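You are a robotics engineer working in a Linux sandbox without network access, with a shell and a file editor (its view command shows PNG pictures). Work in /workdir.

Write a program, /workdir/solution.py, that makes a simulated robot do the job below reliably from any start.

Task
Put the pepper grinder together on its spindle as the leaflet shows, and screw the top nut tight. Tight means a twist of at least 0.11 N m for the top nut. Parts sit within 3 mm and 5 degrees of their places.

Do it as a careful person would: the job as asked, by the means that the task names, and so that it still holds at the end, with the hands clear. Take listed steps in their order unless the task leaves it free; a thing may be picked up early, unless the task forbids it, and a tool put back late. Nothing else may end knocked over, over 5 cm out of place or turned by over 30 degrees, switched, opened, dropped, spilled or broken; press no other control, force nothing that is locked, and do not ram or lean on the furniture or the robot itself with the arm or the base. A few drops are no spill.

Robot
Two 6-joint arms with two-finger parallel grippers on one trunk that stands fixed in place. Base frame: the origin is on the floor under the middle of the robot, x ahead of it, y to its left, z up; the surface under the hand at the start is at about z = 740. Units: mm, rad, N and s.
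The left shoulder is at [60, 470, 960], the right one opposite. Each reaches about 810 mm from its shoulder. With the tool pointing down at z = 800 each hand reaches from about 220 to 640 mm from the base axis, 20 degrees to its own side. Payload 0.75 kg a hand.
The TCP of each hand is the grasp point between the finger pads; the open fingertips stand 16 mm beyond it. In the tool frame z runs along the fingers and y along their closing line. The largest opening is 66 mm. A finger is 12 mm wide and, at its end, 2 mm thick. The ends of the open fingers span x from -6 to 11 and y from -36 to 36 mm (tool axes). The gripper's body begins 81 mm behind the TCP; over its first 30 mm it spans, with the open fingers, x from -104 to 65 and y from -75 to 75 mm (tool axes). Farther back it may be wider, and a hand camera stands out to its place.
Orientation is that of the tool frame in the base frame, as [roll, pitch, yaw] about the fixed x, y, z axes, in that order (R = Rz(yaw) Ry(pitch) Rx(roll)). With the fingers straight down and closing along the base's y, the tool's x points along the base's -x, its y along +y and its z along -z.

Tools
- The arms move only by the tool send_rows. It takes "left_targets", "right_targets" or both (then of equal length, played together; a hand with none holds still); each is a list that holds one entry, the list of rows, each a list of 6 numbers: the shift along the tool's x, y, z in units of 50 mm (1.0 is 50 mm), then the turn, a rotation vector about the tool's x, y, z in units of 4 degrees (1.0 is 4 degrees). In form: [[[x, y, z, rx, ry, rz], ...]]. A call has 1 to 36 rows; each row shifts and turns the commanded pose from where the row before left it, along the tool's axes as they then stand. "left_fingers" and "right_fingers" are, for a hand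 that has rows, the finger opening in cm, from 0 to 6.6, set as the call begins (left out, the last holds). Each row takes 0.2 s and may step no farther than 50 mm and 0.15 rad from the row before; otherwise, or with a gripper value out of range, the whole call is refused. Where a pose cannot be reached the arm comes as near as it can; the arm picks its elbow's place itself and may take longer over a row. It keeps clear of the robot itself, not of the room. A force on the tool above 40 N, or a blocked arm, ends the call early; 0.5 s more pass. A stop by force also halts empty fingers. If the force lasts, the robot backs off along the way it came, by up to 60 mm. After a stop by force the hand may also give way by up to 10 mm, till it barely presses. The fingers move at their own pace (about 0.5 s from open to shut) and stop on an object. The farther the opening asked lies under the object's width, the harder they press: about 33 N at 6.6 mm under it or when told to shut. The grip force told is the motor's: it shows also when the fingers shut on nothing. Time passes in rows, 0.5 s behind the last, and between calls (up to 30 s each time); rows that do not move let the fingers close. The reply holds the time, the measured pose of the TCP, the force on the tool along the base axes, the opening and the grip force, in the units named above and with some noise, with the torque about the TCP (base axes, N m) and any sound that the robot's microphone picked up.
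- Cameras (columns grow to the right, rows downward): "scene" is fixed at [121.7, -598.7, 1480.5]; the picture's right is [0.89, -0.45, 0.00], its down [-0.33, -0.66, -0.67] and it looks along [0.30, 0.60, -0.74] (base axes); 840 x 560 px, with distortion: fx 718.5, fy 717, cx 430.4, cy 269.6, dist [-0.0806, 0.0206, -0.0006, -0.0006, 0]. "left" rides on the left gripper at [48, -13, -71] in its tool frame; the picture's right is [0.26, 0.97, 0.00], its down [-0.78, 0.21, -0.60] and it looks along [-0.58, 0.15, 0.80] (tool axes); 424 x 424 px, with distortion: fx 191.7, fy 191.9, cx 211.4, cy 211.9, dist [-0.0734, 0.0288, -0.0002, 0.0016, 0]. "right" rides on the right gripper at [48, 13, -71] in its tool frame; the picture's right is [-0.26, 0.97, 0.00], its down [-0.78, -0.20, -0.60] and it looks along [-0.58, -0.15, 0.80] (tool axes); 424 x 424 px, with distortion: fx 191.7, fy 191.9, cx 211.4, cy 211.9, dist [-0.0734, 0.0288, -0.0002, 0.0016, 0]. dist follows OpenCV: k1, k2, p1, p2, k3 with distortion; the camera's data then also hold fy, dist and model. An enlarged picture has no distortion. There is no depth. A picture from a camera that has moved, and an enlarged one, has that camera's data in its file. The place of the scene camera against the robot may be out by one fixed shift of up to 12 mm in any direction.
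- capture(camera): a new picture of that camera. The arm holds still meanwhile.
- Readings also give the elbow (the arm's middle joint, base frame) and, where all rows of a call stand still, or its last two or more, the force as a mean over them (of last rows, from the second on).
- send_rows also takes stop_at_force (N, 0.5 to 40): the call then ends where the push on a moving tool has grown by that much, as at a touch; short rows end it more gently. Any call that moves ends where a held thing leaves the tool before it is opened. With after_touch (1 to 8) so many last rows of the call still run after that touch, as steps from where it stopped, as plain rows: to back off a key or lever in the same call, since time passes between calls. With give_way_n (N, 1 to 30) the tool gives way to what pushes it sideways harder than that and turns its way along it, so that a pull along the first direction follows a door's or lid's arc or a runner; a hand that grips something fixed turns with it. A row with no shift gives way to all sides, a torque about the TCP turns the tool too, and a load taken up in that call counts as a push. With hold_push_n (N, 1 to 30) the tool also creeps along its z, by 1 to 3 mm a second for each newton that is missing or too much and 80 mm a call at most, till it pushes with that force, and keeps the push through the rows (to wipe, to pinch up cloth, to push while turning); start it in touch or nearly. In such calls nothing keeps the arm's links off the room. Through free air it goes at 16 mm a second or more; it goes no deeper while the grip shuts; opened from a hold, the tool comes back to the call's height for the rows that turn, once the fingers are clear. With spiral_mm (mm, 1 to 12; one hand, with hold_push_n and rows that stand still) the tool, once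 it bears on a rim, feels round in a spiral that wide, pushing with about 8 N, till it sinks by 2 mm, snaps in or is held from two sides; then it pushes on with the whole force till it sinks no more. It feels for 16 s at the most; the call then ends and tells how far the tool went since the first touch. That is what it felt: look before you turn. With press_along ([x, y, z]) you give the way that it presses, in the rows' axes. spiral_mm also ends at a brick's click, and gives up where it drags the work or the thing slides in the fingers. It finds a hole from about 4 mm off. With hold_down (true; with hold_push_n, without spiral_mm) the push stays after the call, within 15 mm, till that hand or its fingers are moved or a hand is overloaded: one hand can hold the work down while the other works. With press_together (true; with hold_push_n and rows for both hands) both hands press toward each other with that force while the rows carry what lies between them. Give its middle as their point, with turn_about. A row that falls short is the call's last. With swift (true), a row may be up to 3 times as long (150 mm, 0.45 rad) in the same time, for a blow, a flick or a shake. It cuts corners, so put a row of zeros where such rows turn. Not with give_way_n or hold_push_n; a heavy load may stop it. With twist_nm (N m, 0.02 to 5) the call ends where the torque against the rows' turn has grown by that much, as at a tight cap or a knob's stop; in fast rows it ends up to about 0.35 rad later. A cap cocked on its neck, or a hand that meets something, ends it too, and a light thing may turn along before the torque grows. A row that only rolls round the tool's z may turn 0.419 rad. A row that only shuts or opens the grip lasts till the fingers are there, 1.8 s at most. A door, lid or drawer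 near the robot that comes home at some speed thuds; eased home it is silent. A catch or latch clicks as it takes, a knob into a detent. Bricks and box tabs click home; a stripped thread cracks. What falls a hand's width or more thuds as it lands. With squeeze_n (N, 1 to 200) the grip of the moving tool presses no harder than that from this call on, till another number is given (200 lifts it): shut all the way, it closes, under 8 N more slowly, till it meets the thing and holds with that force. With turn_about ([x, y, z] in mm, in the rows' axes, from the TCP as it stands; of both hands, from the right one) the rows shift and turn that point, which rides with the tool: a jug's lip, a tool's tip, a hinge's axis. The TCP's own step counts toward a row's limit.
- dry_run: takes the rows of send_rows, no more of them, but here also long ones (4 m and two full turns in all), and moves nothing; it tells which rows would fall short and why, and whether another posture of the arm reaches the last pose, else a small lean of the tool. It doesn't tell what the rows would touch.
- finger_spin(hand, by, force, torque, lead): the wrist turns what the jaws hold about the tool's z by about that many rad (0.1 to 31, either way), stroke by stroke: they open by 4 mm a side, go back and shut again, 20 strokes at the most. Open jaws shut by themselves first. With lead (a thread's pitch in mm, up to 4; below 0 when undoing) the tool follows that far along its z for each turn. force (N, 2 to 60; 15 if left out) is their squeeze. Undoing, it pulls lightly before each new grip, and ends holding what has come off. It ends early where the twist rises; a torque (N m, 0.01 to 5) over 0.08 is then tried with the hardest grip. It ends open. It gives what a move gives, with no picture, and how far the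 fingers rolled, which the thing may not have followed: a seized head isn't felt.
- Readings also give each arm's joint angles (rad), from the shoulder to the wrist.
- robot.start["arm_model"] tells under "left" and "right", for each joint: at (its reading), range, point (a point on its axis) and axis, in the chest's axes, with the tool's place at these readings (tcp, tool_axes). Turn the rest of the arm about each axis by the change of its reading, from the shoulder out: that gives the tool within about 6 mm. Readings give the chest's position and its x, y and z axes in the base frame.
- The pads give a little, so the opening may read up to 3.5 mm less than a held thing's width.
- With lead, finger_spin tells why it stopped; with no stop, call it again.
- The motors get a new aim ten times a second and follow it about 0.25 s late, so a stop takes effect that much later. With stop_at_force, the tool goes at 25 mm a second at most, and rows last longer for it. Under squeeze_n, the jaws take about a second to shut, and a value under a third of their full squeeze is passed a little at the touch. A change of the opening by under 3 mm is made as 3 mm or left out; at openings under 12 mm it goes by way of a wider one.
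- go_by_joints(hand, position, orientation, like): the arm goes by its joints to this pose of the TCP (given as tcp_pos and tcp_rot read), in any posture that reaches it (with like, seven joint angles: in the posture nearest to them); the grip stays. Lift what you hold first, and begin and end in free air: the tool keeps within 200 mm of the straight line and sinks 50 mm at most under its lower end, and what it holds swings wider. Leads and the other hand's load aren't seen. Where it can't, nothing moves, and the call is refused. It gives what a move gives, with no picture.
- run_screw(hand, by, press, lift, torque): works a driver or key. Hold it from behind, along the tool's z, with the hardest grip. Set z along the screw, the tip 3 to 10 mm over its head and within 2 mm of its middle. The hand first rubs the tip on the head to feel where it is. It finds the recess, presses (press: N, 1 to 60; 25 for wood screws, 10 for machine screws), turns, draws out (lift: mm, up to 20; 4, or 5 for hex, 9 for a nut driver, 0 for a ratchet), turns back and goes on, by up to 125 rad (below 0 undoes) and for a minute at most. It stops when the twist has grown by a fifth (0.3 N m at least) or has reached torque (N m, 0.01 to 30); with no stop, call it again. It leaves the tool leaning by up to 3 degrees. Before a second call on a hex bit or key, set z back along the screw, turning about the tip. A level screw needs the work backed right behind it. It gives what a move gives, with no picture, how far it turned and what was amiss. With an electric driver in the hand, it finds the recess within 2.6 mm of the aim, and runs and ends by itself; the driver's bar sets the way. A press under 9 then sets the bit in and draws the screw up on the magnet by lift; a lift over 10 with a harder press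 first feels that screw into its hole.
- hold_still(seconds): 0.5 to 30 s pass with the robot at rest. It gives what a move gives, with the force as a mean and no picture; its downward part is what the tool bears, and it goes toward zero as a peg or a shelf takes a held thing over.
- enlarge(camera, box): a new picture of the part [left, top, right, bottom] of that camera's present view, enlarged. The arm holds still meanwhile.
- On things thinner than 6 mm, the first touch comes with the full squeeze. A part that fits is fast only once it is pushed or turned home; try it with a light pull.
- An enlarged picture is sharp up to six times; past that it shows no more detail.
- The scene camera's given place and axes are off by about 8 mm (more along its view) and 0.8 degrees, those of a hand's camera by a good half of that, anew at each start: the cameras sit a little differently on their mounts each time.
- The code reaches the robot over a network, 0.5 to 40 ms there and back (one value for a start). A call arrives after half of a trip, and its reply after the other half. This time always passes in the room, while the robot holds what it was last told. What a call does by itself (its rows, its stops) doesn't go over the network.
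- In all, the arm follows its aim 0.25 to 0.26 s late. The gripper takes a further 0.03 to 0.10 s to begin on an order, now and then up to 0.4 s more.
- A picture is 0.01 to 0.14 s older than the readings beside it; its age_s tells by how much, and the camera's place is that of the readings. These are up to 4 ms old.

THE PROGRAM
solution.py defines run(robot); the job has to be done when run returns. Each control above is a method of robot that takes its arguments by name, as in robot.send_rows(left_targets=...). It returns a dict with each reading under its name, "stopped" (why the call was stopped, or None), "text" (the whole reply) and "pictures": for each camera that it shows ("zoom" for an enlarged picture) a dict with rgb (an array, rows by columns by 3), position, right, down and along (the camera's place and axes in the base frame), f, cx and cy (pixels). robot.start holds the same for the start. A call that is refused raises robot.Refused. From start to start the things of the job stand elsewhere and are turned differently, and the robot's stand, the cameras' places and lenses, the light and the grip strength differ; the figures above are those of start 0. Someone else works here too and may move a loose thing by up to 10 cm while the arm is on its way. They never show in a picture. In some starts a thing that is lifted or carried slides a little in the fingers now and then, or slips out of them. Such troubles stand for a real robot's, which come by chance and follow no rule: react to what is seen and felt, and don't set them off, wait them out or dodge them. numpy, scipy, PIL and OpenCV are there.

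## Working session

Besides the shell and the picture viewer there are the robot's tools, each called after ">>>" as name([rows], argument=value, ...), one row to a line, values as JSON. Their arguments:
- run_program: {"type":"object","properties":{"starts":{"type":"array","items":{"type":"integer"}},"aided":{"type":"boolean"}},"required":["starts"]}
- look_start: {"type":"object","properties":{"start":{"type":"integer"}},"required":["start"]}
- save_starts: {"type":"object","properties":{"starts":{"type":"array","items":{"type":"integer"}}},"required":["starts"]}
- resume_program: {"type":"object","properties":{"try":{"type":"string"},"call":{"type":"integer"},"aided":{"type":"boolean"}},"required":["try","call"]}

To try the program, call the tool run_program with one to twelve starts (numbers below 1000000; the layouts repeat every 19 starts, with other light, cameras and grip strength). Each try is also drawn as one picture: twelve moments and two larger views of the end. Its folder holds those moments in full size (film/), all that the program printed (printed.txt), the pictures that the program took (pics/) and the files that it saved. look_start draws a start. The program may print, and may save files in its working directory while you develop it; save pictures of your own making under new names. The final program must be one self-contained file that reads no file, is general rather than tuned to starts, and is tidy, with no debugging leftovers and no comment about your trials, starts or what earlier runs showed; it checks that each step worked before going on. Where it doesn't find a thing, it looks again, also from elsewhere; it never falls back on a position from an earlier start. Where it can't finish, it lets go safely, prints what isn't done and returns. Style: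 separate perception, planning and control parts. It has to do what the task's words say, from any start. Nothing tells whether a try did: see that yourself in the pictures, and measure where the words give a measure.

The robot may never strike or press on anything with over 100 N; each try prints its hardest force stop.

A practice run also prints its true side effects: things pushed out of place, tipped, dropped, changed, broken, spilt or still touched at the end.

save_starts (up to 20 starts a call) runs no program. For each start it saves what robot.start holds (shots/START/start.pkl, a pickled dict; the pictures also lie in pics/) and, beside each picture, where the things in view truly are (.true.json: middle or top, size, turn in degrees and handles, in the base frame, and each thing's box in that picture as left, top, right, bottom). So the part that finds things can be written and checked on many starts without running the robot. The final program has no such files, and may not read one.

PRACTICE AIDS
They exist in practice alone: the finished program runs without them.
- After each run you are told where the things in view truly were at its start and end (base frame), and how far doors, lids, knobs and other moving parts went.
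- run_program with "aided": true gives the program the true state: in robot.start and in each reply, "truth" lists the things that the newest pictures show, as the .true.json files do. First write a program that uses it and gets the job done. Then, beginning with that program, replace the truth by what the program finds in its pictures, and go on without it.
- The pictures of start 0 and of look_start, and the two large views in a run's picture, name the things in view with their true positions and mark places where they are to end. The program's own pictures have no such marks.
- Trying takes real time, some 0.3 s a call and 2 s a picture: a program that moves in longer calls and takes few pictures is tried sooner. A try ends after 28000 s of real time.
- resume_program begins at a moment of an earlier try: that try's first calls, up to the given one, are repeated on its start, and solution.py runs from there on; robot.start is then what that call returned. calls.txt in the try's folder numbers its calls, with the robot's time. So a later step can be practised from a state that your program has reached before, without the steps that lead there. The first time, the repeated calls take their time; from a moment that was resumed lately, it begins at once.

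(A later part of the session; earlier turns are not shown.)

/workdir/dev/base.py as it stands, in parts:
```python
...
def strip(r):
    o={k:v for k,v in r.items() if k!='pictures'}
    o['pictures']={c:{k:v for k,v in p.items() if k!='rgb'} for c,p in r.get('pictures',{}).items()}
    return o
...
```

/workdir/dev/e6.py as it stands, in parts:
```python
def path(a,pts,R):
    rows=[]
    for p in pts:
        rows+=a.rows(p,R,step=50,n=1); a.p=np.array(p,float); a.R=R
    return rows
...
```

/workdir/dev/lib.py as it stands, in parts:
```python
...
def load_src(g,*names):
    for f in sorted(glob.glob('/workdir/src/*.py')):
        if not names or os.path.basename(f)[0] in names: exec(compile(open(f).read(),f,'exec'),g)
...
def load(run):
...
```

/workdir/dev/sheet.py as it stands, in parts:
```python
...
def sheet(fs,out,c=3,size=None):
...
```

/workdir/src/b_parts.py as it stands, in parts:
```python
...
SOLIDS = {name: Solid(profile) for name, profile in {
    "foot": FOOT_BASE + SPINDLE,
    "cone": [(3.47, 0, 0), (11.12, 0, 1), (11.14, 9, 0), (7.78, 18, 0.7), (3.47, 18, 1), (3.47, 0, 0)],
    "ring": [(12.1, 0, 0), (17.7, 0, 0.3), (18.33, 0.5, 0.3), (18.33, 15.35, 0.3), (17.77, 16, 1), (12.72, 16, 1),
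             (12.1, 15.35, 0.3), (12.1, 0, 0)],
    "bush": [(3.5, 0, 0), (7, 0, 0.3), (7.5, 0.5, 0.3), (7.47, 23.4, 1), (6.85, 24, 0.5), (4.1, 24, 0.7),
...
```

```bash
cd /workdir && cat dev/dbg.py dev/x_drop.py dev/mk.sh dev/lib.py dev/replay.py; ls runs | tail -30
```

```text
# ---- development only
import pickle, time, sys, traceback
np.set_printoptions(precision=2, suppress=True, linewidth=220)
LOG = []; FITS = []; TAG = ['']; OUT = open('out.txt', 'w'); TRUTH = {}; NCALL = [0]; KEEP = True
_N={'pepper grinder foot':'foot','cone burr':'cone','ring burr':'ring','spindle bush':'bush','pepper grinder barrel':'barrel','spindle guide':'guide','pepper grinder head':'head','brass collar':'collar','top nut':'nut'}
def say(*a): print(NCALL[0], *a, file=OUT, flush=True)
class Tap:
    def __init__(s, robot):
        s._r = robot; s.start = robot.start; s.Refused = robot.Refused
    def __getattr__(s, name):
        f = getattr(s._r, name)
        def call(**kw):
            r = f(**kw); NCALL[0] += 1
            TRUTH.update({_N[t['name']]: t for t in r.get('truth', []) or [] if t['name'] in _N})
            o = dict(r)
            o['pictures'] = {c: {k: (cv2.imencode('.png', v)[1] if k == 'rgb' else v) for k, v in p.items()} for c, p in r.get('pictures', {}).items()}
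            LOG.append(dict(name=name, kw=kw, r=o, tag=TAG[-1]))
            for k in r:
                if 'out of reach' in k: say('   SHORT', r[k])
            if r.get('stopped'): say('   STOPPED', name, r['stopped'])
            for l in r['text'].split('\n'):
                if 'sound' in l or 'heard' in l: say('   ', l)
            return r
        return call
def tru(n):
    t = TRUTH.get(n); return t and (t['centre'], t['tilt'])
def wrap(cls, name, after=None, tag=True):
    f = getattr(cls, name)
    def g(self, *a, **k):
        if tag: TAG.append(name)
        try: r = f(self, *a, **k)
        finally:
            if tag: TAG.pop()
        if after: after(self, r, *a, **k)
        return r
    setattr(cls, name, g)
def sname(so): return next((n for n, s in [*SOLIDS.items(), ('base', BARE_FOOT), ('tip', SPINDLE_END), ('all', GRINDER)] if s is so), '?')
def deg(a): return np.degrees(a)
def _loc(v, f, so, place, reach, others=(), **k):
    c = UP * (167 if so is SPINDLE_END else so.height / 2)
    say('    locate', TAG[-1], sname(so), '%.2f' % f.score, transform(f.place, c), 'd', transform(f.place, c) - transform(place, c), 'tilt %.1f' % deg(angle_between(f.place[:3, 2], place[:3, 2])))
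    FITS.append(dict(call=len(LOG), n=NCALL[0], tag=TAG[-1], name=sname(so), score=f.score, guess=inverse(v.camera) @ place, fit=inverse(v.camera) @ f.place, camera=v.camera, mount=v.model.mount, opening=v.opening, others=[(sname(s), inverse(v.camera) @ p) for s, p in others]))
wrap(View, 'locate', _loc, False)
def _fol(a, r, tools, *x, **k):
    say('      %s %s rows %d' % (a.side[0], TAG[-1], len(tools)), a.tool[:3, 3], 'miss', a.tool[:3, 3] - tools[-1][:3, 3], deg(turn_vector(a.tool[:3, :3] @ tools[-1][:3, :3].T)).round(1), 'F', np.array(a.reply[a.side + '_contact_force']).round(), 'op', a.opening)
wrap(Arm, 'follow', _fol, False)
wrap(Arm, 'settle')
def _rl(a, r, *x, **k):
    say('    ROLL' if len(x) > 1 else '    BEAR', x, k, 'q5 %.2f' % a.angles[5], a.tool[:3, 3], 'F', a.reply[a.side + '_contact_force'], 'T', a.reply[a.side + '_torque'], 'op', a.opening, a.reply[a.side + '_finger_force'])
wrap(Arm, 'roll_to', _rl); wrap(Arm, 'bear_down', _rl); wrap(Arm, 'ease_off')
wrap(Job, 'sight_grinder', lambda j, r, *a: say('      true', *[(n, *[int(c) for c in TRUTH[n]['centre']], int(TRUTH[n]['yaw']), TRUTH[n]['tilt']) for n in ('foot', 'nut') if n in TRUTH]), False)
def _surv(j, r):
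    say('survey', {n: p[:2, 3].round() for n, p in j.world.places.items()}, 'wall', j.world.wall)
    for s, m in j.world.calibration.models.items(): say(s, deg(m.errors[:6]), m.errors[6:9])
wrap(Job, 'survey', _surv)
wrap(Job, 'pick', lambda j, r, n, g: say('PICKED', n, g.side, 'tilt %.0f yaw %.0f' % (deg(np.arccos(-g.tool[2, 2])), deg(np.arctan2(-g.tool[0, 1], g.tool[1, 1]))), 'grip at', transform(r.hold, PARTS[n].grip * UP), 'axis', r.hold[:3, 2], tru(n)))
wrap(Job, 'measure_hold', lambda j, r, a, v: say('    hold', transform(a.hold, PARTS[a.part].grip * UP), deg(np.arctan2(a.hold[:2, 2], -a.hold[2, 2]))))
wrap(Job, 'sight_tip', lambda j, r, *a: say('  TIP', r, tru('foot')))
wrap(Job, 'enter', lambda j, r, a, *x: say('  ENTER', a.part, r))
wrap(View, 'locate_threaded', lambda v, r, n, seat, o: say('SEAT', n, '%.2f' % r.score, r.place[:3, 3] - seat[:3, 3], tru(n), tru('foot')))
wrap(Job, 'lower', lambda j, r, a, ro, h: say('  LOWER', a.part, r, '%.1f' % (a.bottom[2] - TABLE_Z - h)))
for n in ('pass_ring', 'set_down', 'look_at', 'go', 'let_go', 'take', 'steady', 'withdraw'): wrap(Job, n)
wrap(Job, 'find', lambda j, r, n: say('FOUND', n, j.world.places.get(n, np.eye(4))[:3, 2:].T.ravel(), tru(n)))
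wrap(Job, 'sight_nut', lambda j, r, *a: say('  GAP %.1f' % r[1], 'rel', 'nut' in TRUTH and 'foot' in TRUTH and (TRUTH['nut']['yaw'] - TRUTH['foot']['yaw']) % 360))
wrap(Job, 'stroke', lambda j, r, a, *x: say('  STROKE', x, r))
wrap(Job, 'tighten')
def snap(j, what):
    w = j.world; c = w.calibration
    pickle.dump(dict(what=what, models={s: (m.errors, m.seen_tcp) for s, m in c.models.items()}, cal=(c.marks, [tuple(x) for x in c.sightings]),
        world={k: v for k, v in vars(w).items() if k != 'calibration'},
        arms={s: {k: v for k, v in vars(a).items() if k not in ('robot', 'model', 'reply')} for s, a in j.arms.items()},
        job={k: v for k, v in vars(j).items() if k not in ('robot', 'world', 'planner', 'arms', 'working')}, working=j.working and j.working.side), open('snap_%d.pkl' % NCALL[0], 'wb'))
    say('SNAP', what[0])
def restore(robot, run, call):
    D = pickle.load(open('/workdir/runs/%s/log.pkl' % run, 'rb')); S = pickle.load(open('/workdir/runs/%s/snap_%d.pkl' % (run, call), 'rb'))
    robot.start = D['start']; j = Job(robot); c = j.world.calibration; NCALL[0] = call
    for s, m in c.models.items(): m.errors, m.seen_tcp = S['models'][s]
    c.marks, c.sightings = S['cal'][0], [Sighting(*x) for x in S['cal'][1]]
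    vars(j.world).update(S['world']); vars(j).update(S['job']); j.working = j.arms.get(S['working'])
    for s, a in j.arms.items(): vars(a).update(S['arms'][s])
    return j, S['what']
def before(name, what):
    f = getattr(Job, name)
    def g(j, *a): snap(j, what(j)); return f(j, *a)
    setattr(Job, name, g)
before('recover', lambda j: (j.world.next_part() if j.foot_placed else 'foot',))
_run = run
def run(robot):
    robot = Tap(robot); _print = print
    globals()['print'] = lambda *a, **k: _print(*a, **k) if 'file' in k else (say('PRINT', *a), _print(*a))
    try: globals().get('experiment', _run)(robot)
    except Exception: say(traceback.format_exc()); _print(traceback.format_exc()[-300:])
    finally: import resource; say('CPU', time.process_time(), 'MB', resource.getrusage(resource.RUSAGE_SELF).ru_maxrss // 1024); pickle.dump(dict(start=robot.start, log=LOG, fits=FITS), open('log.pkl', 'wb'))


def experiment(robot):
    j = Job(robot); j.survey(); w = j.world; rng = np.random.default_rng(int(abs(robot.start['left_tcp_pos'][0]) * 10))
    for name in ['barrel', 'head', 'guide', 'ring', 'cone', 'bush', 'nut', 'collar', 'foot']:
        for attempt in range(3):
            try:
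                for n in w.missing():
                    if n == name: j.find(n)
                lean = min(PARTS[name].lean, 30)
                g = cheapest([j.planner.on_table(s, name, planned_hold(name, np.radians(t)), w.places[name], w.bodies(name)) for s in SIDES for t in (lean, 0, 10)])
                if np.isinf(g.cost): say('SKIP', name); break
                arm = j.pick(name, g)
                h = rng.choice([90, 140, 190]) * (0.6 if name == 'foot' else 1)
                goal = shifted(arm.aim, (h - 40) * UP)
                arm.follow(between(arm.aim, goal, np.linspace(0, 1, 6)[1:]))
                spot = arm.bottom.copy()
                arm.follow(between(arm.aim, shifted(goal, [-20, -60 * np.sign(spot[1]), 0]), np.linspace(0, 1, 4)[1:]), open_width(name)); arm.part = None
                robot.hold_still(seconds=2); TRUTH.pop(name, None)
                j.rise()
                for k, tool in enumerate(j.planner.lookouts(arm.side, spot[:2])):
                    j.go(arm, tool, FULL_OPENING); arm.view()
                    if name in TRUTH: break
                if name not in TRUTH: robot.capture(camera='scene')
                t = TRUTH.get(name)
                say('DROPPED', name, 'from', spot.round(), 'h', round(spot[2] - 740), 'to', t and (t['centre'], t['tilt'], t['yaw']), 'went', t and round(np.linalg.norm(np.array(t['centre'][:2]) - spot[:2])))
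                if t and t['centre'][2] > 730:
                    w.places[name] = standing(t['centre'])
                    TAG.append('fallen ' + name)
                    for tool in j.planner.lookouts(arm.side, np.array(t['centre'][:2]))[:2]:
                        j.go(arm, tool, FULL_OPENING); v = arm.view(); r = np.hypot(SOLIDS[name].radius, SOLIDS[name].height / 2)
                        v.zoom(transform(inverse(v.camera), np.array(t['centre']) + r * np.vstack([np.eye(3), -np.eye(3)])))
                    TAG.pop()
                break
            except (Setback, Failure) as e:
                say('SETBACK', e)
                for a in j.arms.values():
                    if a.part: a.fingers(66); a.part = None
                j.rise()
    j.finish()
#!/bin/bash
# mk.sh extra... : solution.py = src + extras
cd /workdir; cat src/*.py "$@" > solution.py; python3 -c "import ast;ast.parse(open('solution.py').read())"; wc -l solution.py
import pickle,sys,glob,os,time
sys.path.insert(0,'/workdir/dev')
from sheet import sheet
def load_src(g,*names):
    for f in sorted(glob.glob('/workdir/src/*.py')):
        if not names or os.path.basename(f)[0] in names: exec(compile(open(f).read(),f,'exec'),g)
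import numpy as np, cv2
np.set_printoptions(precision=2,suppress=True,linewidth=200)
NAMES={'pepper grinder foot':'foot','cone burr':'cone','ring burr':'ring','spindle bush':'bush','pepper grinder barrel':'barrel','spindle guide':'guide','pepper grinder head':'head','brass collar':'collar','top nut':'nut'}
def load(run):
    D=pickle.load(open(f'/workdir/runs/{run}/log.pkl','rb')); last=D['start']; pics=[]
    for i,l in enumerate(D['log']):
        if 'time_s' in l['r']: last=l['r']
        for c,p in l['r']['pictures'].items():
            p=dict(p); p['rgb']=cv2.imdecode(p['rgb'],cv2.IMREAD_UNCHANGED)
            pics.append(dict(i=i,side=l['kw'].get('camera'),zoom=c=='zoom',p=p,tag=l['tag'],r=last,truth={NAMES[t['name']]:t for t in l['r'].get('truth',[]) or [] if t['name'] in NAMES}))
    return D,pics
import sys; sys.path.insert(0,'/workdir/dev')
from lib import *
load_src(globals())
class Fake:
    def __init__(s,p): s.p=p
    def capture(s,camera): return dict(pictures={camera:s.p['p']})
class RView(View):
    def __init__(s,p,zs,model,opening=66):
        View.__init__(s,Fake(p),p['side'],model,opening); s.zs=[Picture(z['p']) for z in zs]; s.rec=p
    def zoom(s,points):
        best=max(s.zs+[s.wide],key=lambda z:z.focal[0]*z.shows(z.project(points)).mean()**6)
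        return best
def views(run,tag=None):
    D,P=load(run); M={s:ArmModel(D['start'],s) for s in SIDES}; V=[]
    for i,p in enumerate(P):
        if p['zoom'] or (tag and not p['tag'].startswith(tag)): continue
        zs=[]
        for z in P[i+1:]:
            if not z['zoom']: break
            zs.append(z)
        V.append(RView(p,zs,M[p['side']],p['r'][p['side']+'_opening']))
    T={NAMES[t['name']]:np.array(t['centre']) for t in D['start']['truth'] if t['name'] in NAMES}
    for p in P:
        for n,t in p['truth'].items(): T.setdefault(n,np.array(t['centre']))
    return D,M,V,T
def draw(pic,solid,place,hidden=lambda p:np.zeros(len(p),bool),im=None,col=(0,255,0),k=1):
    if im is None: im=cv2.resize(pic.rgb.astype(np.uint8),None,fx=k,fy=k,interpolation=cv2.INTER_CUBIC)
    for u,v in (outline(pic,solid,place,hidden).pixels+.5)*k-.5: cv2.circle(im,(int(u*16),int(v*16)),12,col,-1,cv2.LINE_AA,4)
    return im
025_start12
025_start13
025_start14
025_start15
025_start2
025_start3
025_start5
025_start6
025_start7
025_start8
025_start9
026_start14
027_start0
027_start14
027_start2
027_start3
027_start5
027_start9
028_start0
028_start14
028_start2
028_start3
028_start5
028_start9
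029_start10
029_start12
029_start13
029_start15
029_start6
029_start8
```

```bash
cd /workdir && for s in 6 13 15; do echo == $s; grep -n -B6 "nut does not sit" runs/029_start$s/out.txt | grep -E "locate|hold|SETBACK" ; done; echo; grep -B8 "nut does not sit" runs/028_start0/out.txt; grep -h "PICKED nut" runs/02[4-9]*/out.txt
```

```text
== 6
158-300     locate measure_hold nut 0.55 [486.07 -37.05 771.35] d [ 0.16  0.84 -0.7 ] tilt 1.0
159-300     locate measure_hold nut 0.56 [485.98 -37.25 771.3 ] d [ 0.35  0.41 -0.38] tilt 2.3
160-300     locate measure_hold nut 0.60 [486.13 -37.   771.28] d [-0.33  0.07  0.53] tilt 1.7
161-300     locate measure_hold nut 0.54 [485.92 -37.09 771.35] d [-0.15  0.28  0.24] tilt 3.3
162-300     hold [-0.45  0.38 14.18] [-11.28   0.56]
163:300 SETBACK the top nut does not sit well in the fingers
176-316     locate measure_hold nut 0.78 [472.61 -46.37 770.9 ] d [-0.08  0.52 -0.15] tilt 0.5
177-316     hold [ 0.59  0.47 11.97] [-9.47 -0.42]
178:316 SETBACK the top nut does not sit well in the fingers
195-336     locate measure_hold nut 0.80 [467.23 -50.52 770.9 ] d [ 0.09  0.65 -0.29] tilt 0.1
196-336     hold [ 0.01  0.52 11.57] [-10.35  -0.07]
197:336 SETBACK the top nut does not sit well in the fingers
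== 13
155-295     locate measure_hold nut 0.71 [ 467.98 -220.23  776.32] d [ 0.07  0.43 -0.45] tilt 0.5
156-295     hold [-0.47  0.35 13.34] [-9.6  -0.33]
157:295 SETBACK the top nut does not sit well in the fingers
== 15
174-310     locate measure_hold nut 0.65 [504.52  53.   771.44] d [-0.92  0.37 -0.75] tilt 1.1
175-310     hold [ 4.45 -0.35 14.72] [-10.22   1.05]
176:310 SETBACK the top nut does not sit well in the fingers
188-325     locate measure_hold nut 0.48 [490.93  54.26 772.13] d [-2.29  2.19 -0.75] tilt 1.1
189-325     locate measure_hold nut 0.42 [492.01  53.24 769.88] d [0.01 0.39 0.49] tilt 1.8
190-325     locate measure_hold nut 0.36 [492.48  52.98 769.48] d [ 0.63 -0.05 -0.41] tilt 3.1
191-325     locate measure_hold nut 0.46 [492.07  53.2  769.72] d [ 0.39  0.03 -0.33] tilt 1.5
192-325     hold [ 3.41 -0.38 13.12] [-9.38  0.89]
193:325 SETBACK the top nut does not sit well in the fingers

489       l settle rows 5 [461.08 -11.88 757.85] miss [ 0.34  0.65 -1.08] [-0.1 -0.1 -0.2] F [-1.  2.  2.] op 39.6
490       l take rows 2 [461.39 -11.59 757.75] miss [ 0.65  0.95 -1.17] [-0.1  0.   0. ] F [-7.  6.  2.] op 19.0
491       l pick rows 6 [458.65  -9.69 780.01] miss [ -2.09   2.85 -18.92] [ 0.9  0.9 -0.2] F [ 9. -8. -9.] op 19.0
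493     locate measure_hold nut 0.44 [460.85 -15.8  771.51] d [ 0.06  0.39 -0.26] tilt 0.6
493     locate measure_hold nut 0.59 [460.99 -16.1  771.33] d [0.05 0.49 0.43] tilt 1.9
493     locate measure_hold nut 0.59 [460.99 -16.11 771.32] d [0.08 0.37 0.37] tilt 1.9
493     locate measure_hold nut 0.55 [460.97 -16.06 771.35] d [0.16 0.19 0.23] tilt 2.2
493     hold [-1.03  0.21 12.77] [-26.61   0.35]
493 PRINT Setback: the top nut does not sit well in the fingers
500 PICKED nut left tilt 30 yaw -40 grip at [-0.03  0.36 12.73] axis [-0.47 -0.01 -0.88] ([460.0, -15.0, 770.0], 1)
525 PICKED nut right tilt 0 yaw 70 grip at [-1.02  0.13 17.5 ] axis [-0.11  0.04 -0.99] ([350.0, -40.0, 772.0], 2)
466 PICKED nut right tilt 0 yaw 50 grip at [ 1.68  0.31 12.71] axis [-0.01  0.01 -1.  ] ([380.0, -24.0, 775.0], 2)
515 PICKED nut right tilt 0 yaw 40 grip at [ 0.27  0.27 11.65] axis [ 0. -0. -1.] ([370.0, -57.0, 771.0], 2)
496 PICKED nut left tilt 0 yaw -40 grip at [-0.06 -0.17 14.14] axis [-0.   -0.01 -1.  ] ([455.0, 97.0, 772.0], 2)
470 PICKED nut left tilt 0 yaw -40 grip at [-0.67 -0.21 16.09] axis [-0.    0.02 -1.  ] ([419.0, 45.0, 772.0], 2)
471 PICKED nut left tilt 0 yaw -40 grip at [ 0.28  0.09 13.26] axis [-0.  0. -1.] ([406.0, 179.0, 775.0], 1)
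517 PICKED nut right tilt 0 yaw 50 grip at [ 0.93  0.43 12.46] axis [-0. -0. -1.] ([390.0, -37.0, 773.0], 2)
508 PICKED nut left tilt 0 yaw 10 grip at [ 0.08 -0.25 12.21] axis [-0.  0. -1.] ([268.0, 87.0, 777.0], 2)
679 PICKED nut right tilt 0 yaw 20 grip at [-0.68  0.29 13.82] axis [-0.   -0.01 -1.  ] ([422.0, -318.0, 778.0], 1)
506 PICKED nut right tilt 0 yaw 20 grip at [-1.03  0.42 12.27] axis [-0. -0. -1.] ([385.0, -326.0, 779.0], 1)
506 PICKED nut right tilt 0 yaw -0 grip at [-0.61  0.53 11.52] axis [ 0. -0. -1.] ([444.0, -82.0, 767.0], 2)
297 PICKED nut right tilt 0 yaw 60 grip at [ 0.14  0.38 13.52] axis [-0.  0. -1.] ([325.0, -81.0, 775.0], 1)
259 PICKED nut right tilt 0 yaw 50 grip at [-0.21  0.65 13.05] axis [ 0.   -0.02 -1.  ] ([305.0, -165.0, 780.0], 1)
315 PICKED nut right tilt 0 yaw 30 grip at [-1.22  0.28 12.41] axis [-0. -0. -1.] ([460.0, -222.0, 776.0], 1)
270 PICKED nut right tilt 0 yaw -70 grip at [-0.51  0.41 11.76] axis [ 0.   -0.01 -1.  ] ([454.0, -126.0, 750.0], 0)
```

```bash
cd /workdir && grep -E "^3(2[5-9]|3[0-9]|4[0-5]) " runs/029_start6/out.txt; grep -h -E "DROPPED|SKIP" runs/029_start*/out.txt; cat start0/pics/000_scene.true.json 2>/dev/null | head -50
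```

```text
325     locate look_at nut 0.65 [471.75 -47.13 750.7 ] d [-0.35 -0.01  0.7 ] tilt 0.1
326       r take rows 4 [472.66 -46.47 775.31] miss [2.86 1.79 5.8 ] [ 0.3 -0.3  0.2] F [2. 2. 5.] op 40.5
327       r settle rows 5 [469.94 -49.39 761.52] miss [ 0.14 -1.13  0.02] [ 0.1  0.  -0.3] F [1. 1. 4.] op 40.5
328       r settle rows 5 [468.4  -51.77 757.93] miss [-1.4  -3.51 -3.58] [-0.5  0.4 -0.4] F [ -9. -11.   5.] op 40.5
329       r settle rows 5 [468.32 -49.78 759.52] miss [-1.48 -1.51 -1.99] [-0.5  0.2 -0.4] F [-10. -11.   4.] op 40.5
330       r settle rows 5 [469.36 -47.29 760.72] miss [-0.44  0.97 -0.79] [-0.  -0.1  0.1] F [-8. -8.  4.] op 40.5
331       r settle rows 5 [469.86 -47.09 761.32] miss [ 0.06  1.17 -0.19] [-0.  -0.1  0.1] F [-2. -2.  3.] op 40.5
332       r settle rows 5 [469.86 -47.29 761.02] miss [ 0.06  0.97 -0.49] [-0.  -0.1  0.1] F [5. 8. 2.] op 40.5
333       r take rows 2 [469.77 -47.   759.82] miss [-0.03  1.26 -1.68] [ 0.3 -0.2  0.2] F [7. 7. 0.] op 19.7
334       r pick rows 6 [465.86 -52.08 780.62] miss [ -3.94  -3.82 -20.88] [-1.   1.   0.2] F [ 4.  4. -8.] op 19.7
336     locate measure_hold nut 0.80 [467.23 -50.52 770.9 ] d [ 0.09  0.65 -0.29] tilt 0.1
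336     hold [ 0.01  0.52 11.57] [-10.35  -0.07]
336 SETBACK the top nut does not sit well in the fingers
337       r  rows 2 [466.86 -51.38 783.82] miss [ -2.93  -3.11 -17.69] [-1.  1. -0.] F [ 4.  4. -6.] op 66.0
338       r  rows 10 [470.2  -48.94 948.34] miss [  0.4   -0.68 -11.66] [-1.1  1.   0.1] F [-3. -2. -5.] op 66.0
338 SETBACK the right hand has no clear way
339       r  rows 3 [470.2  -48.94 948.74] miss [  0.4   -0.68 -11.26] [-1.   0.9  0.1] F [-1. -2. -4.] op 66.0
339 SETBACK the right hand has no clear way
340       r  rows 3 [469.9  -48.84 949.04] miss [  0.1   -0.58 -10.96] [-1.   0.9  0.1] F [-1. -2. -5.] op 66.0
340 SETBACK the right hand has no clear way
341       r  rows 3 [469.9  -48.74 949.43] miss [  0.1   -0.48 -10.57] [-1.   0.8  0.1] F [-0. -0. -4.] op 66.0
342       r go rows 7 [ 410.35 -122.02  895.42] miss [-2.66  1.43 -9.58] [-0.8  0.7  0.1] F [13. 13. -1.] op 25.8
344     locate look_at base 0.74 [ 411.73 -124.71  749.84] d [0.01 0.28 0.34] tilt 0.0
345       r take rows 2 [ 414.48 -121.91  883.72] miss [ 1.43  1.25 10.38] [ 0.6 -0.5 -0.1] F [4. 5. 2.] op 25.8
152 DROPPED barrel from [443. 281. 913.] h 173 to ([346.0, 360.0, 766.0], 90, 51.0) went 126
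178 DROPPED head from [ 475. -101.  812.] h 72 to ([465.0, -107.0, 756.0], 0, -129.0) went 11
209 DROPPED guide from [ 505. -181.  813.] h 73 to ([473.0, -196.0, 747.0], 0, 121.0) went 35
231 DROPPED ring from [ 331. -215.  869.] h 129 to ([321.0, -226.0, 748.0], 0, 83.0) went 15
255 DROPPED cone from [407.  36. 813.] h 73 to ([396.0, 45.0, 749.0], 0, -91.0) went 14
276 DROPPED bush from [476.  48. 908.] h 168 to ([464.0, 54.0, 747.0], 90, 51.0) went 13
303 DROPPED nut from [328. -74. 913.] h 173 to ([305.0, -111.0, 750.0], 180, -169.0) went 43
327 DROPPED collar from [ 397. -122.  917.] h 177 to ([389.0, -129.0, 744.0], 0, -149.0) went 10
351 DROPPED foot from [375. 143. 834.] h 94 to ([280.0, 223.0, 747.0], 107, 50.0) went 124
125 DROPPED barrel from [286. 225. 868.] h 128 to ([438.0, 634.0, 765.0], 90, -133.0) went 436
148 DROPPED head from [398. -28. 859.] h 119 to ([406.0, -19.0, 756.0], 0, -10.0) went 12
172 DROPPED guide from [ 410. -301.  867.] h 127 to ([409.0, -302.0, 747.0], 0, -62.0) went 1
197 DROPPED ring from [299.  24. 814.] h 74 to ([309.0, 27.0, 748.0], 0, -139.0) went 10
219 DROPPED cone from [ 256. -343.  925.] h 185 to ([262.0, -338.0, 749.0], 0, 45.0) went 8
242 DROPPED bush from [280. -52. 816.] h 76 to ([279.0, -60.0, 747.0], 90, -11.0) went 8
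265 DROPPED nut from [ 302. -166.  920.] h 180 to ([303.0, -170.0, 750.0], 0, 137.0) went 4
289 DROPPED collar from [ 378. -182.  915.] h 175 to ([382.0, -184.0, 744.0], 180, 16.0) went 5
311 DROPPED foot from [302. 106. 775.] h 35 to ([305.0, 112.0, 823.0], 0, 165.0) went 6
156 DROPPED barrel from [ 345. -143.  815.] h 75 to ([406.0, -62.0, 766.0], 90, 140.0) went 102
186 DROPPED head from [471. 222. 864.] h 124 to ([420.0, 233.0, 765.0], 90, -138.0) went 52
212 DROPPED guide from [507. -53. 932.] h 192 to ([514.0, -56.0, 747.0], 0, 6.0) went 8
231 DROPPED ring from [ 495. -288.  862.] h 122 to ([458.0, -307.0, 748.0], 0, -92.0) went 42
252 DROPPED cone from [ 487. -130.  864.] h 124 to ([482.0, -132.0, 749.0], 0, -48.0) went 5
276 DROPPED bush from [363.  81. 814.] h 74 to ([362.0, 80.0, 752.0], 0, 85.0) went 1
321 DROPPED nut from [ 464. -222.  815.] h 75 to ([462.0, -221.0, 750.0], 0, -47.0) went 2
346 DROPPED collar from [ 536. -232.  864.] h 124 to ([524.0, -237.0, 744.0], 0, -180.0) went 13
367 DROPPED foot from [ 343. -311.  813.] h 73 to ([333.0, -308.0, 823.0], 0, -27.0) went 11
160 DROPPED barrel from [432.  41. 913.] h 173 to ([341.0, 4.0, 765.0], 90, -75.0) went 98
184 DROPPED head from [332.  64. 914.] h 174 to ([142.0, 358.0, 16.0], 0, -56.0) went 350
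209 DROPPED guide from [357. -33. 870.] h 130 to ([345.0, -30.0, 747.0], 180, -110.0) went 12
233 DROPPED ring from [ 505. -174.  919.] h 179 to ([409.0, -180.0, 748.0], 180, -43.0) went 96
256 DROPPED cone from [320. 176. 816.] h 76 to ([311.0, 139.0, 749.0], 0, -132.0) went 39
288 DROPPED bush from [541. 215. 910.] h 170 to ([554.0, 201.0, 747.0], 90, -121.0) went 19
364 DROPPED collar from [294. -28. 822.] h 82 to ([290.0, -39.0, 744.0], 0, -139.0) went 12
389 DROPPED foot from [ 364. -144.  784.] h 44 to ([363.0, -152.0, 823.0], 0, -5.0) went 8
161 DROPPED barrel from [430. 123. 913.] h 173 to ([340.0, 115.0, 766.0], 90, 97.0) went 90
185 DROPPED head from [387. 269. 916.] h 176 to ([361.0, 298.0, 756.0], 0, -163.0) went 38
209 DROPPED guide from [ 315. -179.  916.] h 176 to ([282.0, -250.0, 747.0], 0, -156.0) went 78
233 DROPPED ring from [ 423. -205.  867.] h 127 to ([422.0, -204.0, 748.0], 0, 164.0) went 2
258 DROPPED cone from [481.  38. 858.] h 118 to ([465.0, 51.0, 749.0], 0, 91.0) went 21
282 DROPPED bush from [393.   6. 859.] h 119 to ([391.0, 6.0, 752.0], 0, 57.0) went 2
359 DROPPED foot from [ 408. -127.  832.] h 92 to ([406.0, -126.0, 823.0], 0, 57.0) went 2
168 DROPPED barrel from [484.  97. 867.] h 127 to ([389.0, 125.0, 766.0], 90, 72.0) went 99
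190 DROPPED head from [477. 236. 814.] h 74 to ([432.0, 279.0, 756.0], 0, 3.0) went 62
196 SKIP guide
217 DROPPED ring from [388. -42. 809.] h 69 to None went None
239 DROPPED cone from [580. 188. 861.] h 121 to None went None
259 DROPPED bush from [349. 217. 816.] h 76 to None went None
281 DROPPED nut from [ 448. -126.  813.] h 73 to None went None
300 DROPPED collar from [ 481. -235.  866.] h 126 to ([481.0, -240.0, 744.0], 0, 25.0) went 5
321 DROPPED foot from [471. -54. 798.] h 58 to ([473.0, -57.0, 823.0], 0, -156.0) went 4
```

```bash
cd /workdir && cat dev/sheet.py && cat > dev/fallen_sheet.py <<'E'
import sys; sys.path.insert(0,'/workdir/dev')
from lib import *
ims=[]
want=[(15,'ring'),(10,'ring'),(10,'collar'),(12,'collar'),(15,'guide'),(10,'guide'),(6,'nut'),(10,'nut'),(12,'head'),(6,'bush'),(15,'bush'),(6,'barrel'),(15,'barrel'),(6,'foot')]
for s,n in want:
    D,P=load(f'029_start{s}')
    zs=[p for p in P if p['tag']=='fallen '+n and p['zoom']]
    for z in zs[:2]:
        im=cv2.resize(z['p']['rgb'],(280,280),interpolation=cv2.INTER_AREA); cv2.putText(im,f'{s} {n}',(4,16),0,.6,(255,0,0),2); ims.append(im)
while len(ims)%7: ims.append(np.zeros_like(ims[0]))
cv2.imwrite('view/fallen.png',np.vstack([np.hstack(ims[i:i+7]) for i in range(0,len(ims),7)])[...,::-1])
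E
python3 dev/fallen_sheet.py
```

```text
import sys,glob
from PIL import Image, ImageDraw
def sheet(fs,out,c=3,size=None):
    ims=[Image.open(x).convert('RGB') if isinstance(x,str) else Image.fromarray(x) for x in fs]
    if size: ims=[i.resize((size,int(size*i.height/i.width)),Image.LANCZOS) for i in ims]
    w=max(i.width for i in ims);h=max(i.height for i in ims)
    W=Image.new('RGB',(w*c,h*((len(ims)+c-1)//c)))
    for i,m in enumerate(ims):
        if isinstance(fs[i],str): ImageDraw.Draw(m).text((3,3),fs[i].split('/')[-1],fill=(0,255,0))
        W.paste(m,((i%c)*w,(i//c)*h))
    W.save(out)
if __name__=='__main__':
    sheet(sys.argv[4:],sys.argv[1],int(sys.argv[2]),int(sys.argv[3]) or None)
```

View /workdir/view/fallen.png

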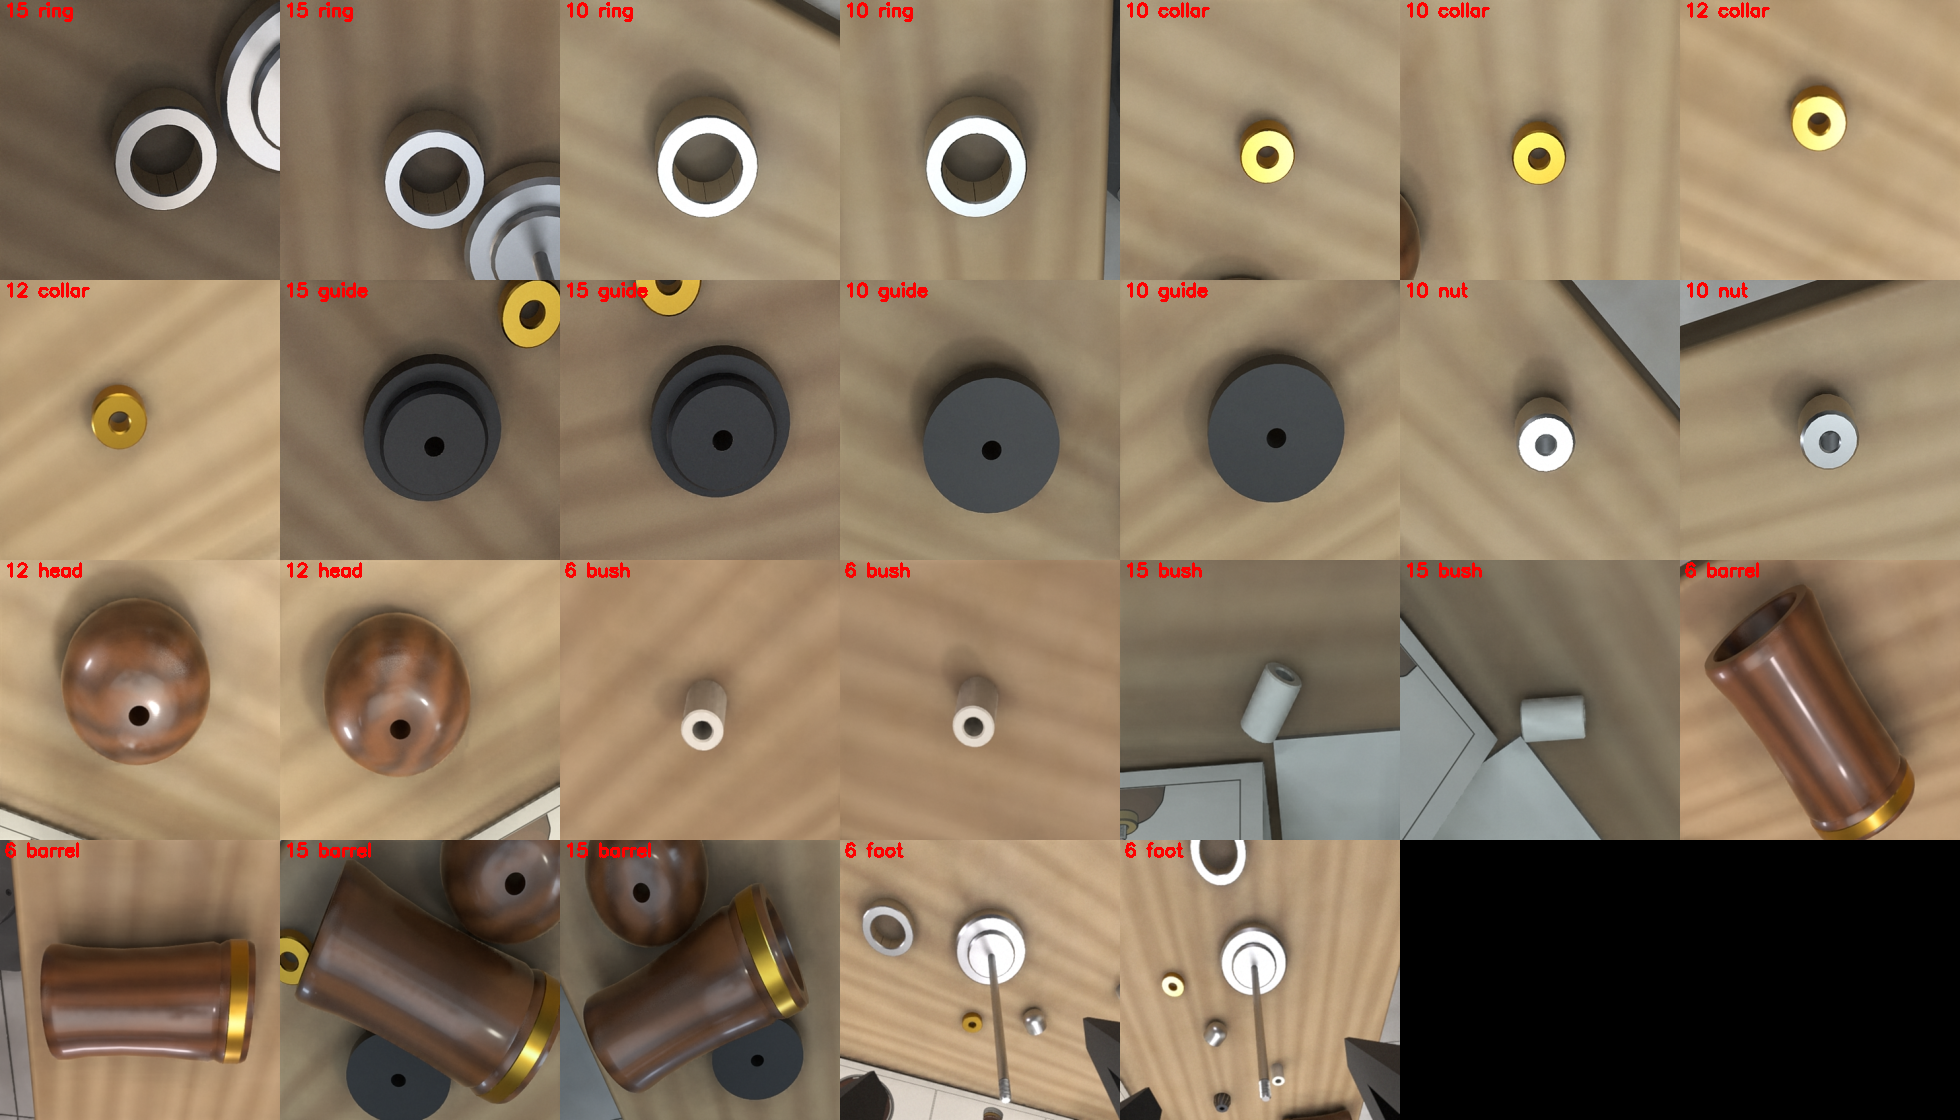

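```bash
cd /workdir && cat > dev/t_rest.py <<'E'
import sys; sys.path.insert(0,'/workdir/dev')
from lib import *
load_src(globals())
from scipy.spatial import ConvexHull
for n,s in SOLIDS.items():
    rr,zz=np.nonzero(s.section)[::-1]; cz=(rr*zz).sum()/rr.sum()/10
    P=np.vstack([np.c_[s.r,s.z],np.c_[-s.r,s.z]]); H=ConvexHull(P); out=[]
    for (i,j),e in zip(H.simplices,H.equations):
        if e[0]<-1e-6: continue
        t=np.array([-e[1],e[0]]); a,b=sorted([(P[i]-[0,cz])@t,(P[j]-[0,cz])@t]); h=-(e[:2]@[0,cz]+e[2])
        m=np.degrees(np.arctan(min(-a,b)/h))
        if m>-3: out.append((round(np.degrees(np.arccos(-e[1])),1),'margin %.1f h %.1f'%(m,h)))
    print(n,'com',round(cz,1),sorted(out))
for s in (6,8,10,12,13,15):
    for l in open(f'runs/029_start{s}/out.txt'):
        if 'DROPPED' in l and '], 0,' not in l: print(s,l.strip())
E
python3 dev/t_rest.py; grep -E "^(19[0-9]|2[0-8][0-9]) " runs/029_start8/out.txt | grep -E "PICKED|DROPPED|SETB|STOP" ; ls runs/029_start8; cat runs/029_start8/printed.txt | head -30
```

```text
foot com 15.3 [(np.float64(0.0), 'margin 61.1 h 15.3'), (np.float64(99.6), 'margin 16.1 h 27.9'), (np.float64(180.0), 'margin 0.7 h 151.7')]
cone com 7.9 [(np.float64(0.0), 'margin 54.7 h 7.9'), (np.float64(89.9), 'margin 5.9 h 11.1'), (np.float64(110.5), 'margin 14.7 h 10.8'), (np.float64(180.0), 'margin 37.5 h 10.1')]
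ring com 7.9 [(np.float64(0.0), 'margin 65.8 h 7.9'), (np.float64(90.0), 'margin 22.0 h 18.3'), (np.float64(180.0), 'margin 65.6 h 8.1')]
bush com 11.9 [(np.float64(0.0), 'margin 30.4 h 11.9'), (np.float64(90.1), 'margin 56.8 h 7.5'), (np.float64(180.0), 'margin 29.6 h 12.1')]
barrel com 43.1 [(np.float64(0.0), 'margin 30.9 h 43.1'), (np.float64(90.9), 'margin 49.4 h 26.8'), (np.float64(180.0), 'margin 25.6 h 51.9')]
guide com 8.4 [(np.float64(0.0), 'margin 64.0 h 8.4'), (np.float64(90.0), 'margin 3.3 h 24.4'), (np.float64(180.0), 'margin 74.9 h 6.6')]
head com 14.0 [(np.float64(0.0), 'margin 58.4 h 14.0'), (np.float64(91.6), 'margin -1.6 h 25.8'), (np.float64(96.3), 'margin 2.9 h 25.7'), (np.float64(116.9), 'margin -0.2 h 24.5'), (np.float64(180.0), 'margin 26.5 h 18.0')]
collar com 3.9 [(np.float64(0.0), 'margin 67.3 h 3.9'), (np.float64(90.0), 'margin 18.7 h 9.9'), (np.float64(180.0), 'margin 66.6 h 4.1')]
nut com 8.9 [(np.float64(0.0), 'margin 46.0 h 8.9'), (np.float64(90.0), 'margin 18.4 h 10.4'), (np.float64(106.2), 'margin -2.2 h 11.0'), (np.float64(141.5), 'margin 6.7 h 11.7'), (np.float64(154.5), 'margin 5.6 h 11.7'), (np.float64(180.0), 'margin 19.9 h 11.1')]
6 161 DROPPED barrel from [430. 123. 913.] h 173 to ([340.0, 115.0, 766.0], 90, 97.0) went 90
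8 168 DROPPED barrel from [484.  97. 867.] h 127 to ([389.0, 125.0, 766.0], 90, 72.0) went 99
8 217 DROPPED ring from [388. -42. 809.] h 69 to None went None
8 239 DROPPED cone from [580. 188. 861.] h 121 to None went None
8 259 DROPPED bush from [349. 217. 816.] h 76 to None went None
8 281 DROPPED nut from [ 448. -126.  813.] h 73 to None went None
10 152 DROPPED barrel from [443. 281. 913.] h 173 to ([346.0, 360.0, 766.0], 90, 51.0) went 126
10 276 DROPPED bush from [476.  48. 908.] h 168 to ([464.0, 54.0, 747.0], 90, 51.0) went 13
10 303 DROPPED nut from [328. -74. 913.] h 173 to ([305.0, -111.0, 750.0], 180, -169.0) went 43
10 351 DROPPED foot from [375. 143. 834.] h 94 to ([280.0, 223.0, 747.0], 107, 50.0) went 124
12 125 DROPPED barrel from [286. 225. 868.] h 128 to ([438.0, 634.0, 765.0], 90, -133.0) went 436
12 242 DROPPED bush from [280. -52. 816.] h 76 to ([279.0, -60.0, 747.0], 90, -11.0) went 8
12 289 DROPPED collar from [ 378. -182.  915.] h 175 to ([382.0, -184.0, 744.0], 180, 16.0) went 5
13 156 DROPPED barrel from [ 345. -143.  815.] h 75 to ([406.0, -62.0, 766.0], 90, 140.0) went 102
13 186 DROPPED head from [471. 222. 864.] h 124 to ([420.0, 233.0, 765.0], 90, -138.0) went 52
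15 160 DROPPED barrel from [432.  41. 913.] h 173 to ([341.0, 4.0, 765.0], 90, -75.0) went 98
15 209 DROPPED guide from [357. -33. 870.] h 130 to ([345.0, -30.0, 747.0], 180, -110.0) went 12
15 233 DROPPED ring from [ 505. -174.  919.] h 179 to ([409.0, -180.0, 748.0], 180, -43.0) went 96
15 288 DROPPED bush from [541. 215. 910.] h 170 to ([554.0, 201.0, 747.0], 90, -121.0) went 19
190 DROPPED head from [477. 236. 814.] h 74 to ([432.0, 279.0, 756.0], 0, 3.0) went 62
206 PICKED ring right tilt 30 yaw 10 grip at [ 2.8   0.22 13.42] axis [-0.5   0.01 -0.87] ([392.0, -38.0, 772.0], 1)
217 DROPPED ring from [388. -42. 809.] h 69 to None went None
230 PICKED cone left tilt 30 yaw 10 grip at [ 1.34 -0.14 15.33] axis [-0.5  -0.   -0.87] ([585.0, 183.0, 749.0], 0)
239 DROPPED cone from [580. 188. 861.] h 121 to None went None
248 PICKED bush left tilt 0 yaw -70 grip at [ 1.23 -0.18  8.94] axis [ 0.01 -0.01 -1.  ] ([360.0, 209.0, 752.0], 0)
259 DROPPED bush from [349. 217. 816.] h 76 to None went None
270 PICKED nut right tilt 0 yaw -70 grip at [-0.51  0.41 11.76] axis [ 0.   -0.01 -1.  ] ([454.0, -126.0, 750.0], 0)
281 DROPPED nut from [ 448. -126.  813.] h 73 to None went None
calls.txt
film
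film.png
log.pkl
out.txt
pics
printed.txt
solution.py
```

View /workdir/runs/029_start8/film.png

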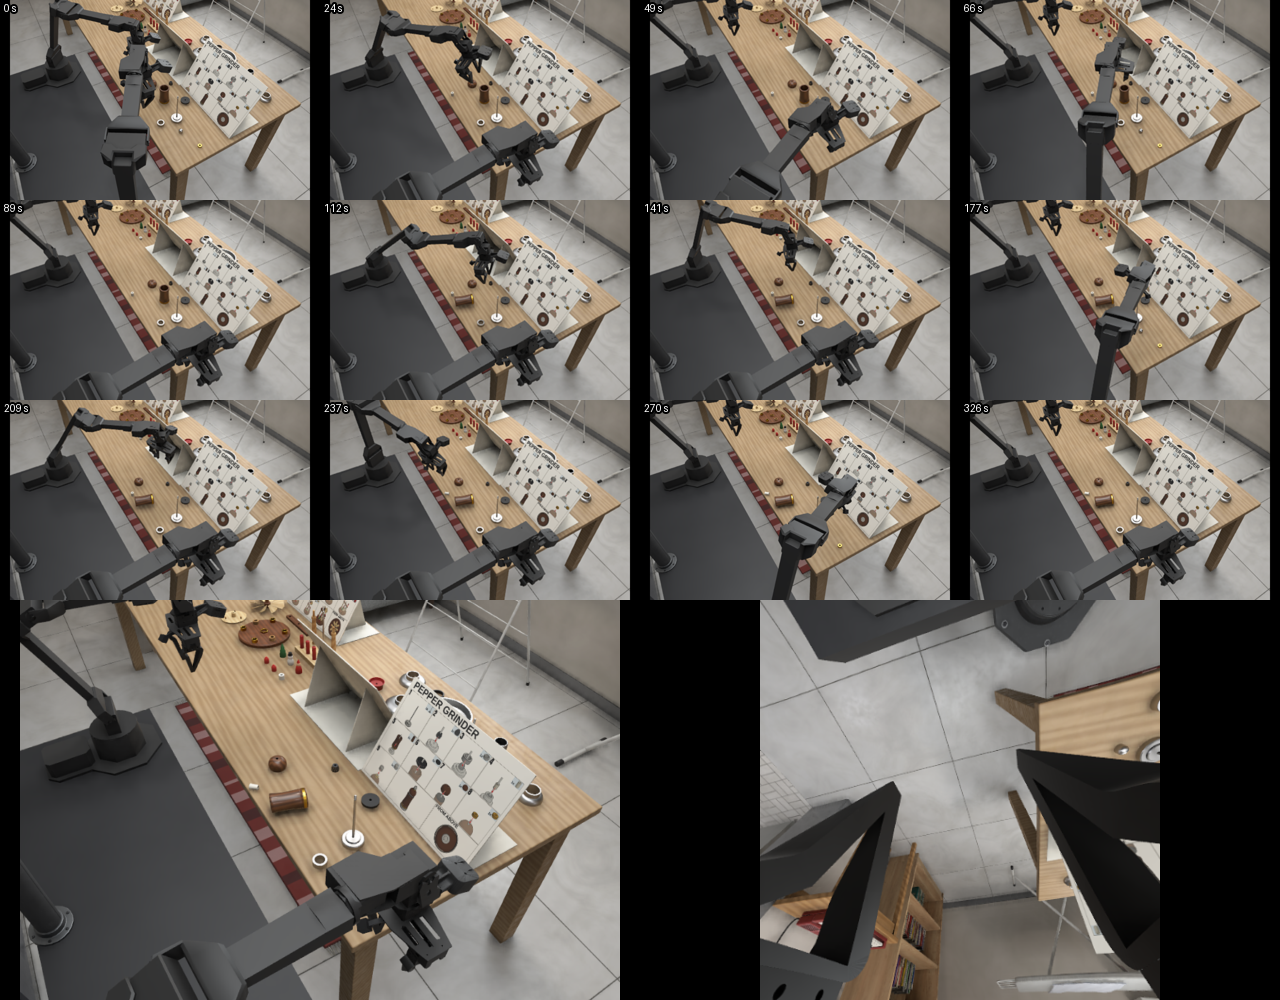

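```bash
cd /workdir && cat > dev/t8.py <<'E'
import sys; sys.path.insert(0,'/workdir/dev')
from lib import *
D,P=load('029_start8')
for p in P:
    if 205<p['i']<285 and not p['zoom']: print(p['i'],p['side'],p['tag'],sorted(p['truth']))
ims=[p['p']['rgb'] for p in P if 205<p['i']<260 and not p['zoom'] and p['side']!='scene']
sheet(ims[:12],'view/s8.png',6,300)
E
python3 dev/t8.py
```

```text
211 right  []
213 right  []
215 right  []
216 scene  []
219 left pick []
228 left pick []
235 left  []
237 left  []
238 scene  []
240 left pick []
246 left pick []
253 left  []
255 left  []
257 left  []
258 scene  []
261 right pick []
268 right pick []
275 right  []
277 right  []
279 right  []
280 scene  []
282 right pick ['barrel', 'bush', 'collar', 'cone', 'foot', 'guide', 'head', 'nut']
```

```bash
cd /workdir && grep -A2 "survey {" runs/029_start6/out.txt; cat dev/t_plan.py | head -30; cat dev/t_survey.py | head -40
```

```text
143 survey {'cone': array([484.,  37.]), 'nut': array([489., -36.]), 'foot': array([ 412., -125.]), 'collar': array([ 483., -113.]), 'barrel': array([431., 122.]), 'bush': array([395.,   2.]), 'ring': array([ 426., -205.]), 'guide': array([ 315., -177.]), 'head': array([389., 264.])} wall 577.3555298957065
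143 left [-1.14  0.23 -0.15  2.37 -1.81 -4.51] [ 2.76 -0.97 -4.8 ]
143 right [-0.63 -0.05  0.19  0.69  0.01 -1.2 ] [ 3.52  6.94 -4.4 ]
exec(open('/workdir/dev/replay.py').read())
L=pickle.load(open('/workdir/dev/layouts.pkl','rb')); start=pickle.load(open('/workdir/shots/0/start.pkl','rb'))
def desc(g):
    t=g.tool; return '%s%d/%d(%.1f)'%(g.side[0],round(np.degrees(np.arccos(min(1,-t[2,2])))),round(np.degrees(np.arctan2(-t[0,1],t[1,1]))),g.cost)
for s in map(int,sys.argv[1:]):
    T,wall=L[s]; t0=time.time(); W=World(start); W.places={n:standing(p) for n,p in T.items()}; W.wall=wall-4
    c=np.vstack([transform(p,so.shell()) for so,p in W.bodies()])[:,:2]; W.area=np.array([c.min(0),c.max(0)]); P=Planner(W)
    out=[f'{s}: wall {wall:.0f} foot {T["foot"]}']; mv=P.work_spot()
    if mv: out.append(f'->{mv[0][:2,3].round()} {desc(mv[1])}'); W.places['foot']=mv[0]
    out.append('T[%s %s]'%tuple(map(desc,P.tightening(W.places['foot']))))
    for n in list(PARTS)[1:]:
        if n not in W.places: continue
        g=P.next_grasp(n,W.places[n])
        if np.isinf(g.cost):
            try: sp,g=P.relay(n); out.append(f'RELAY {T[n]} {desc(g)}'); g=P.next_grasp(n,sp)
            except Failure as e: out.append(f'FAIL {n} {T[n]}'); del W.places[n]; continue
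        out.append(n[:2]+':'+desc(g)); del W.places[n]; W.stack.append(n)
    print(*out,'%.0fs'%(time.time()-t0))
"""replay surveys offline with the present code"""
import sys; sys.path.insert(0,'/workdir/dev')
from replay import *
for run in sys.argv[1:]:
    D,M,V,T=views(run,'survey'); w=World(D['start']); looks=[]
    for v in V:
        v.model=w.calibration.models[v.side]; looks.append((v,v.search({n:[standing((0,0))] for n in PARTS},0.06)))
    w.survey(looks)
    d={n:p[:2,3]-T[n][:2] for n,p in w.places.items() if n in T}; m=np.median(list(d.values()),0)
    cnt={n:sum(s.mark==k for s in w.calibration.sightings) for n,k in w.marks.items()}
    print(run,'missing',w.missing(),'offset',m,'worst %.1f'%max(np.linalg.norm(x-m) for x in d.values()),{n:cnt.get(n) for n in PARTS},'wall %.0f'%w.wall,flush=True)
```

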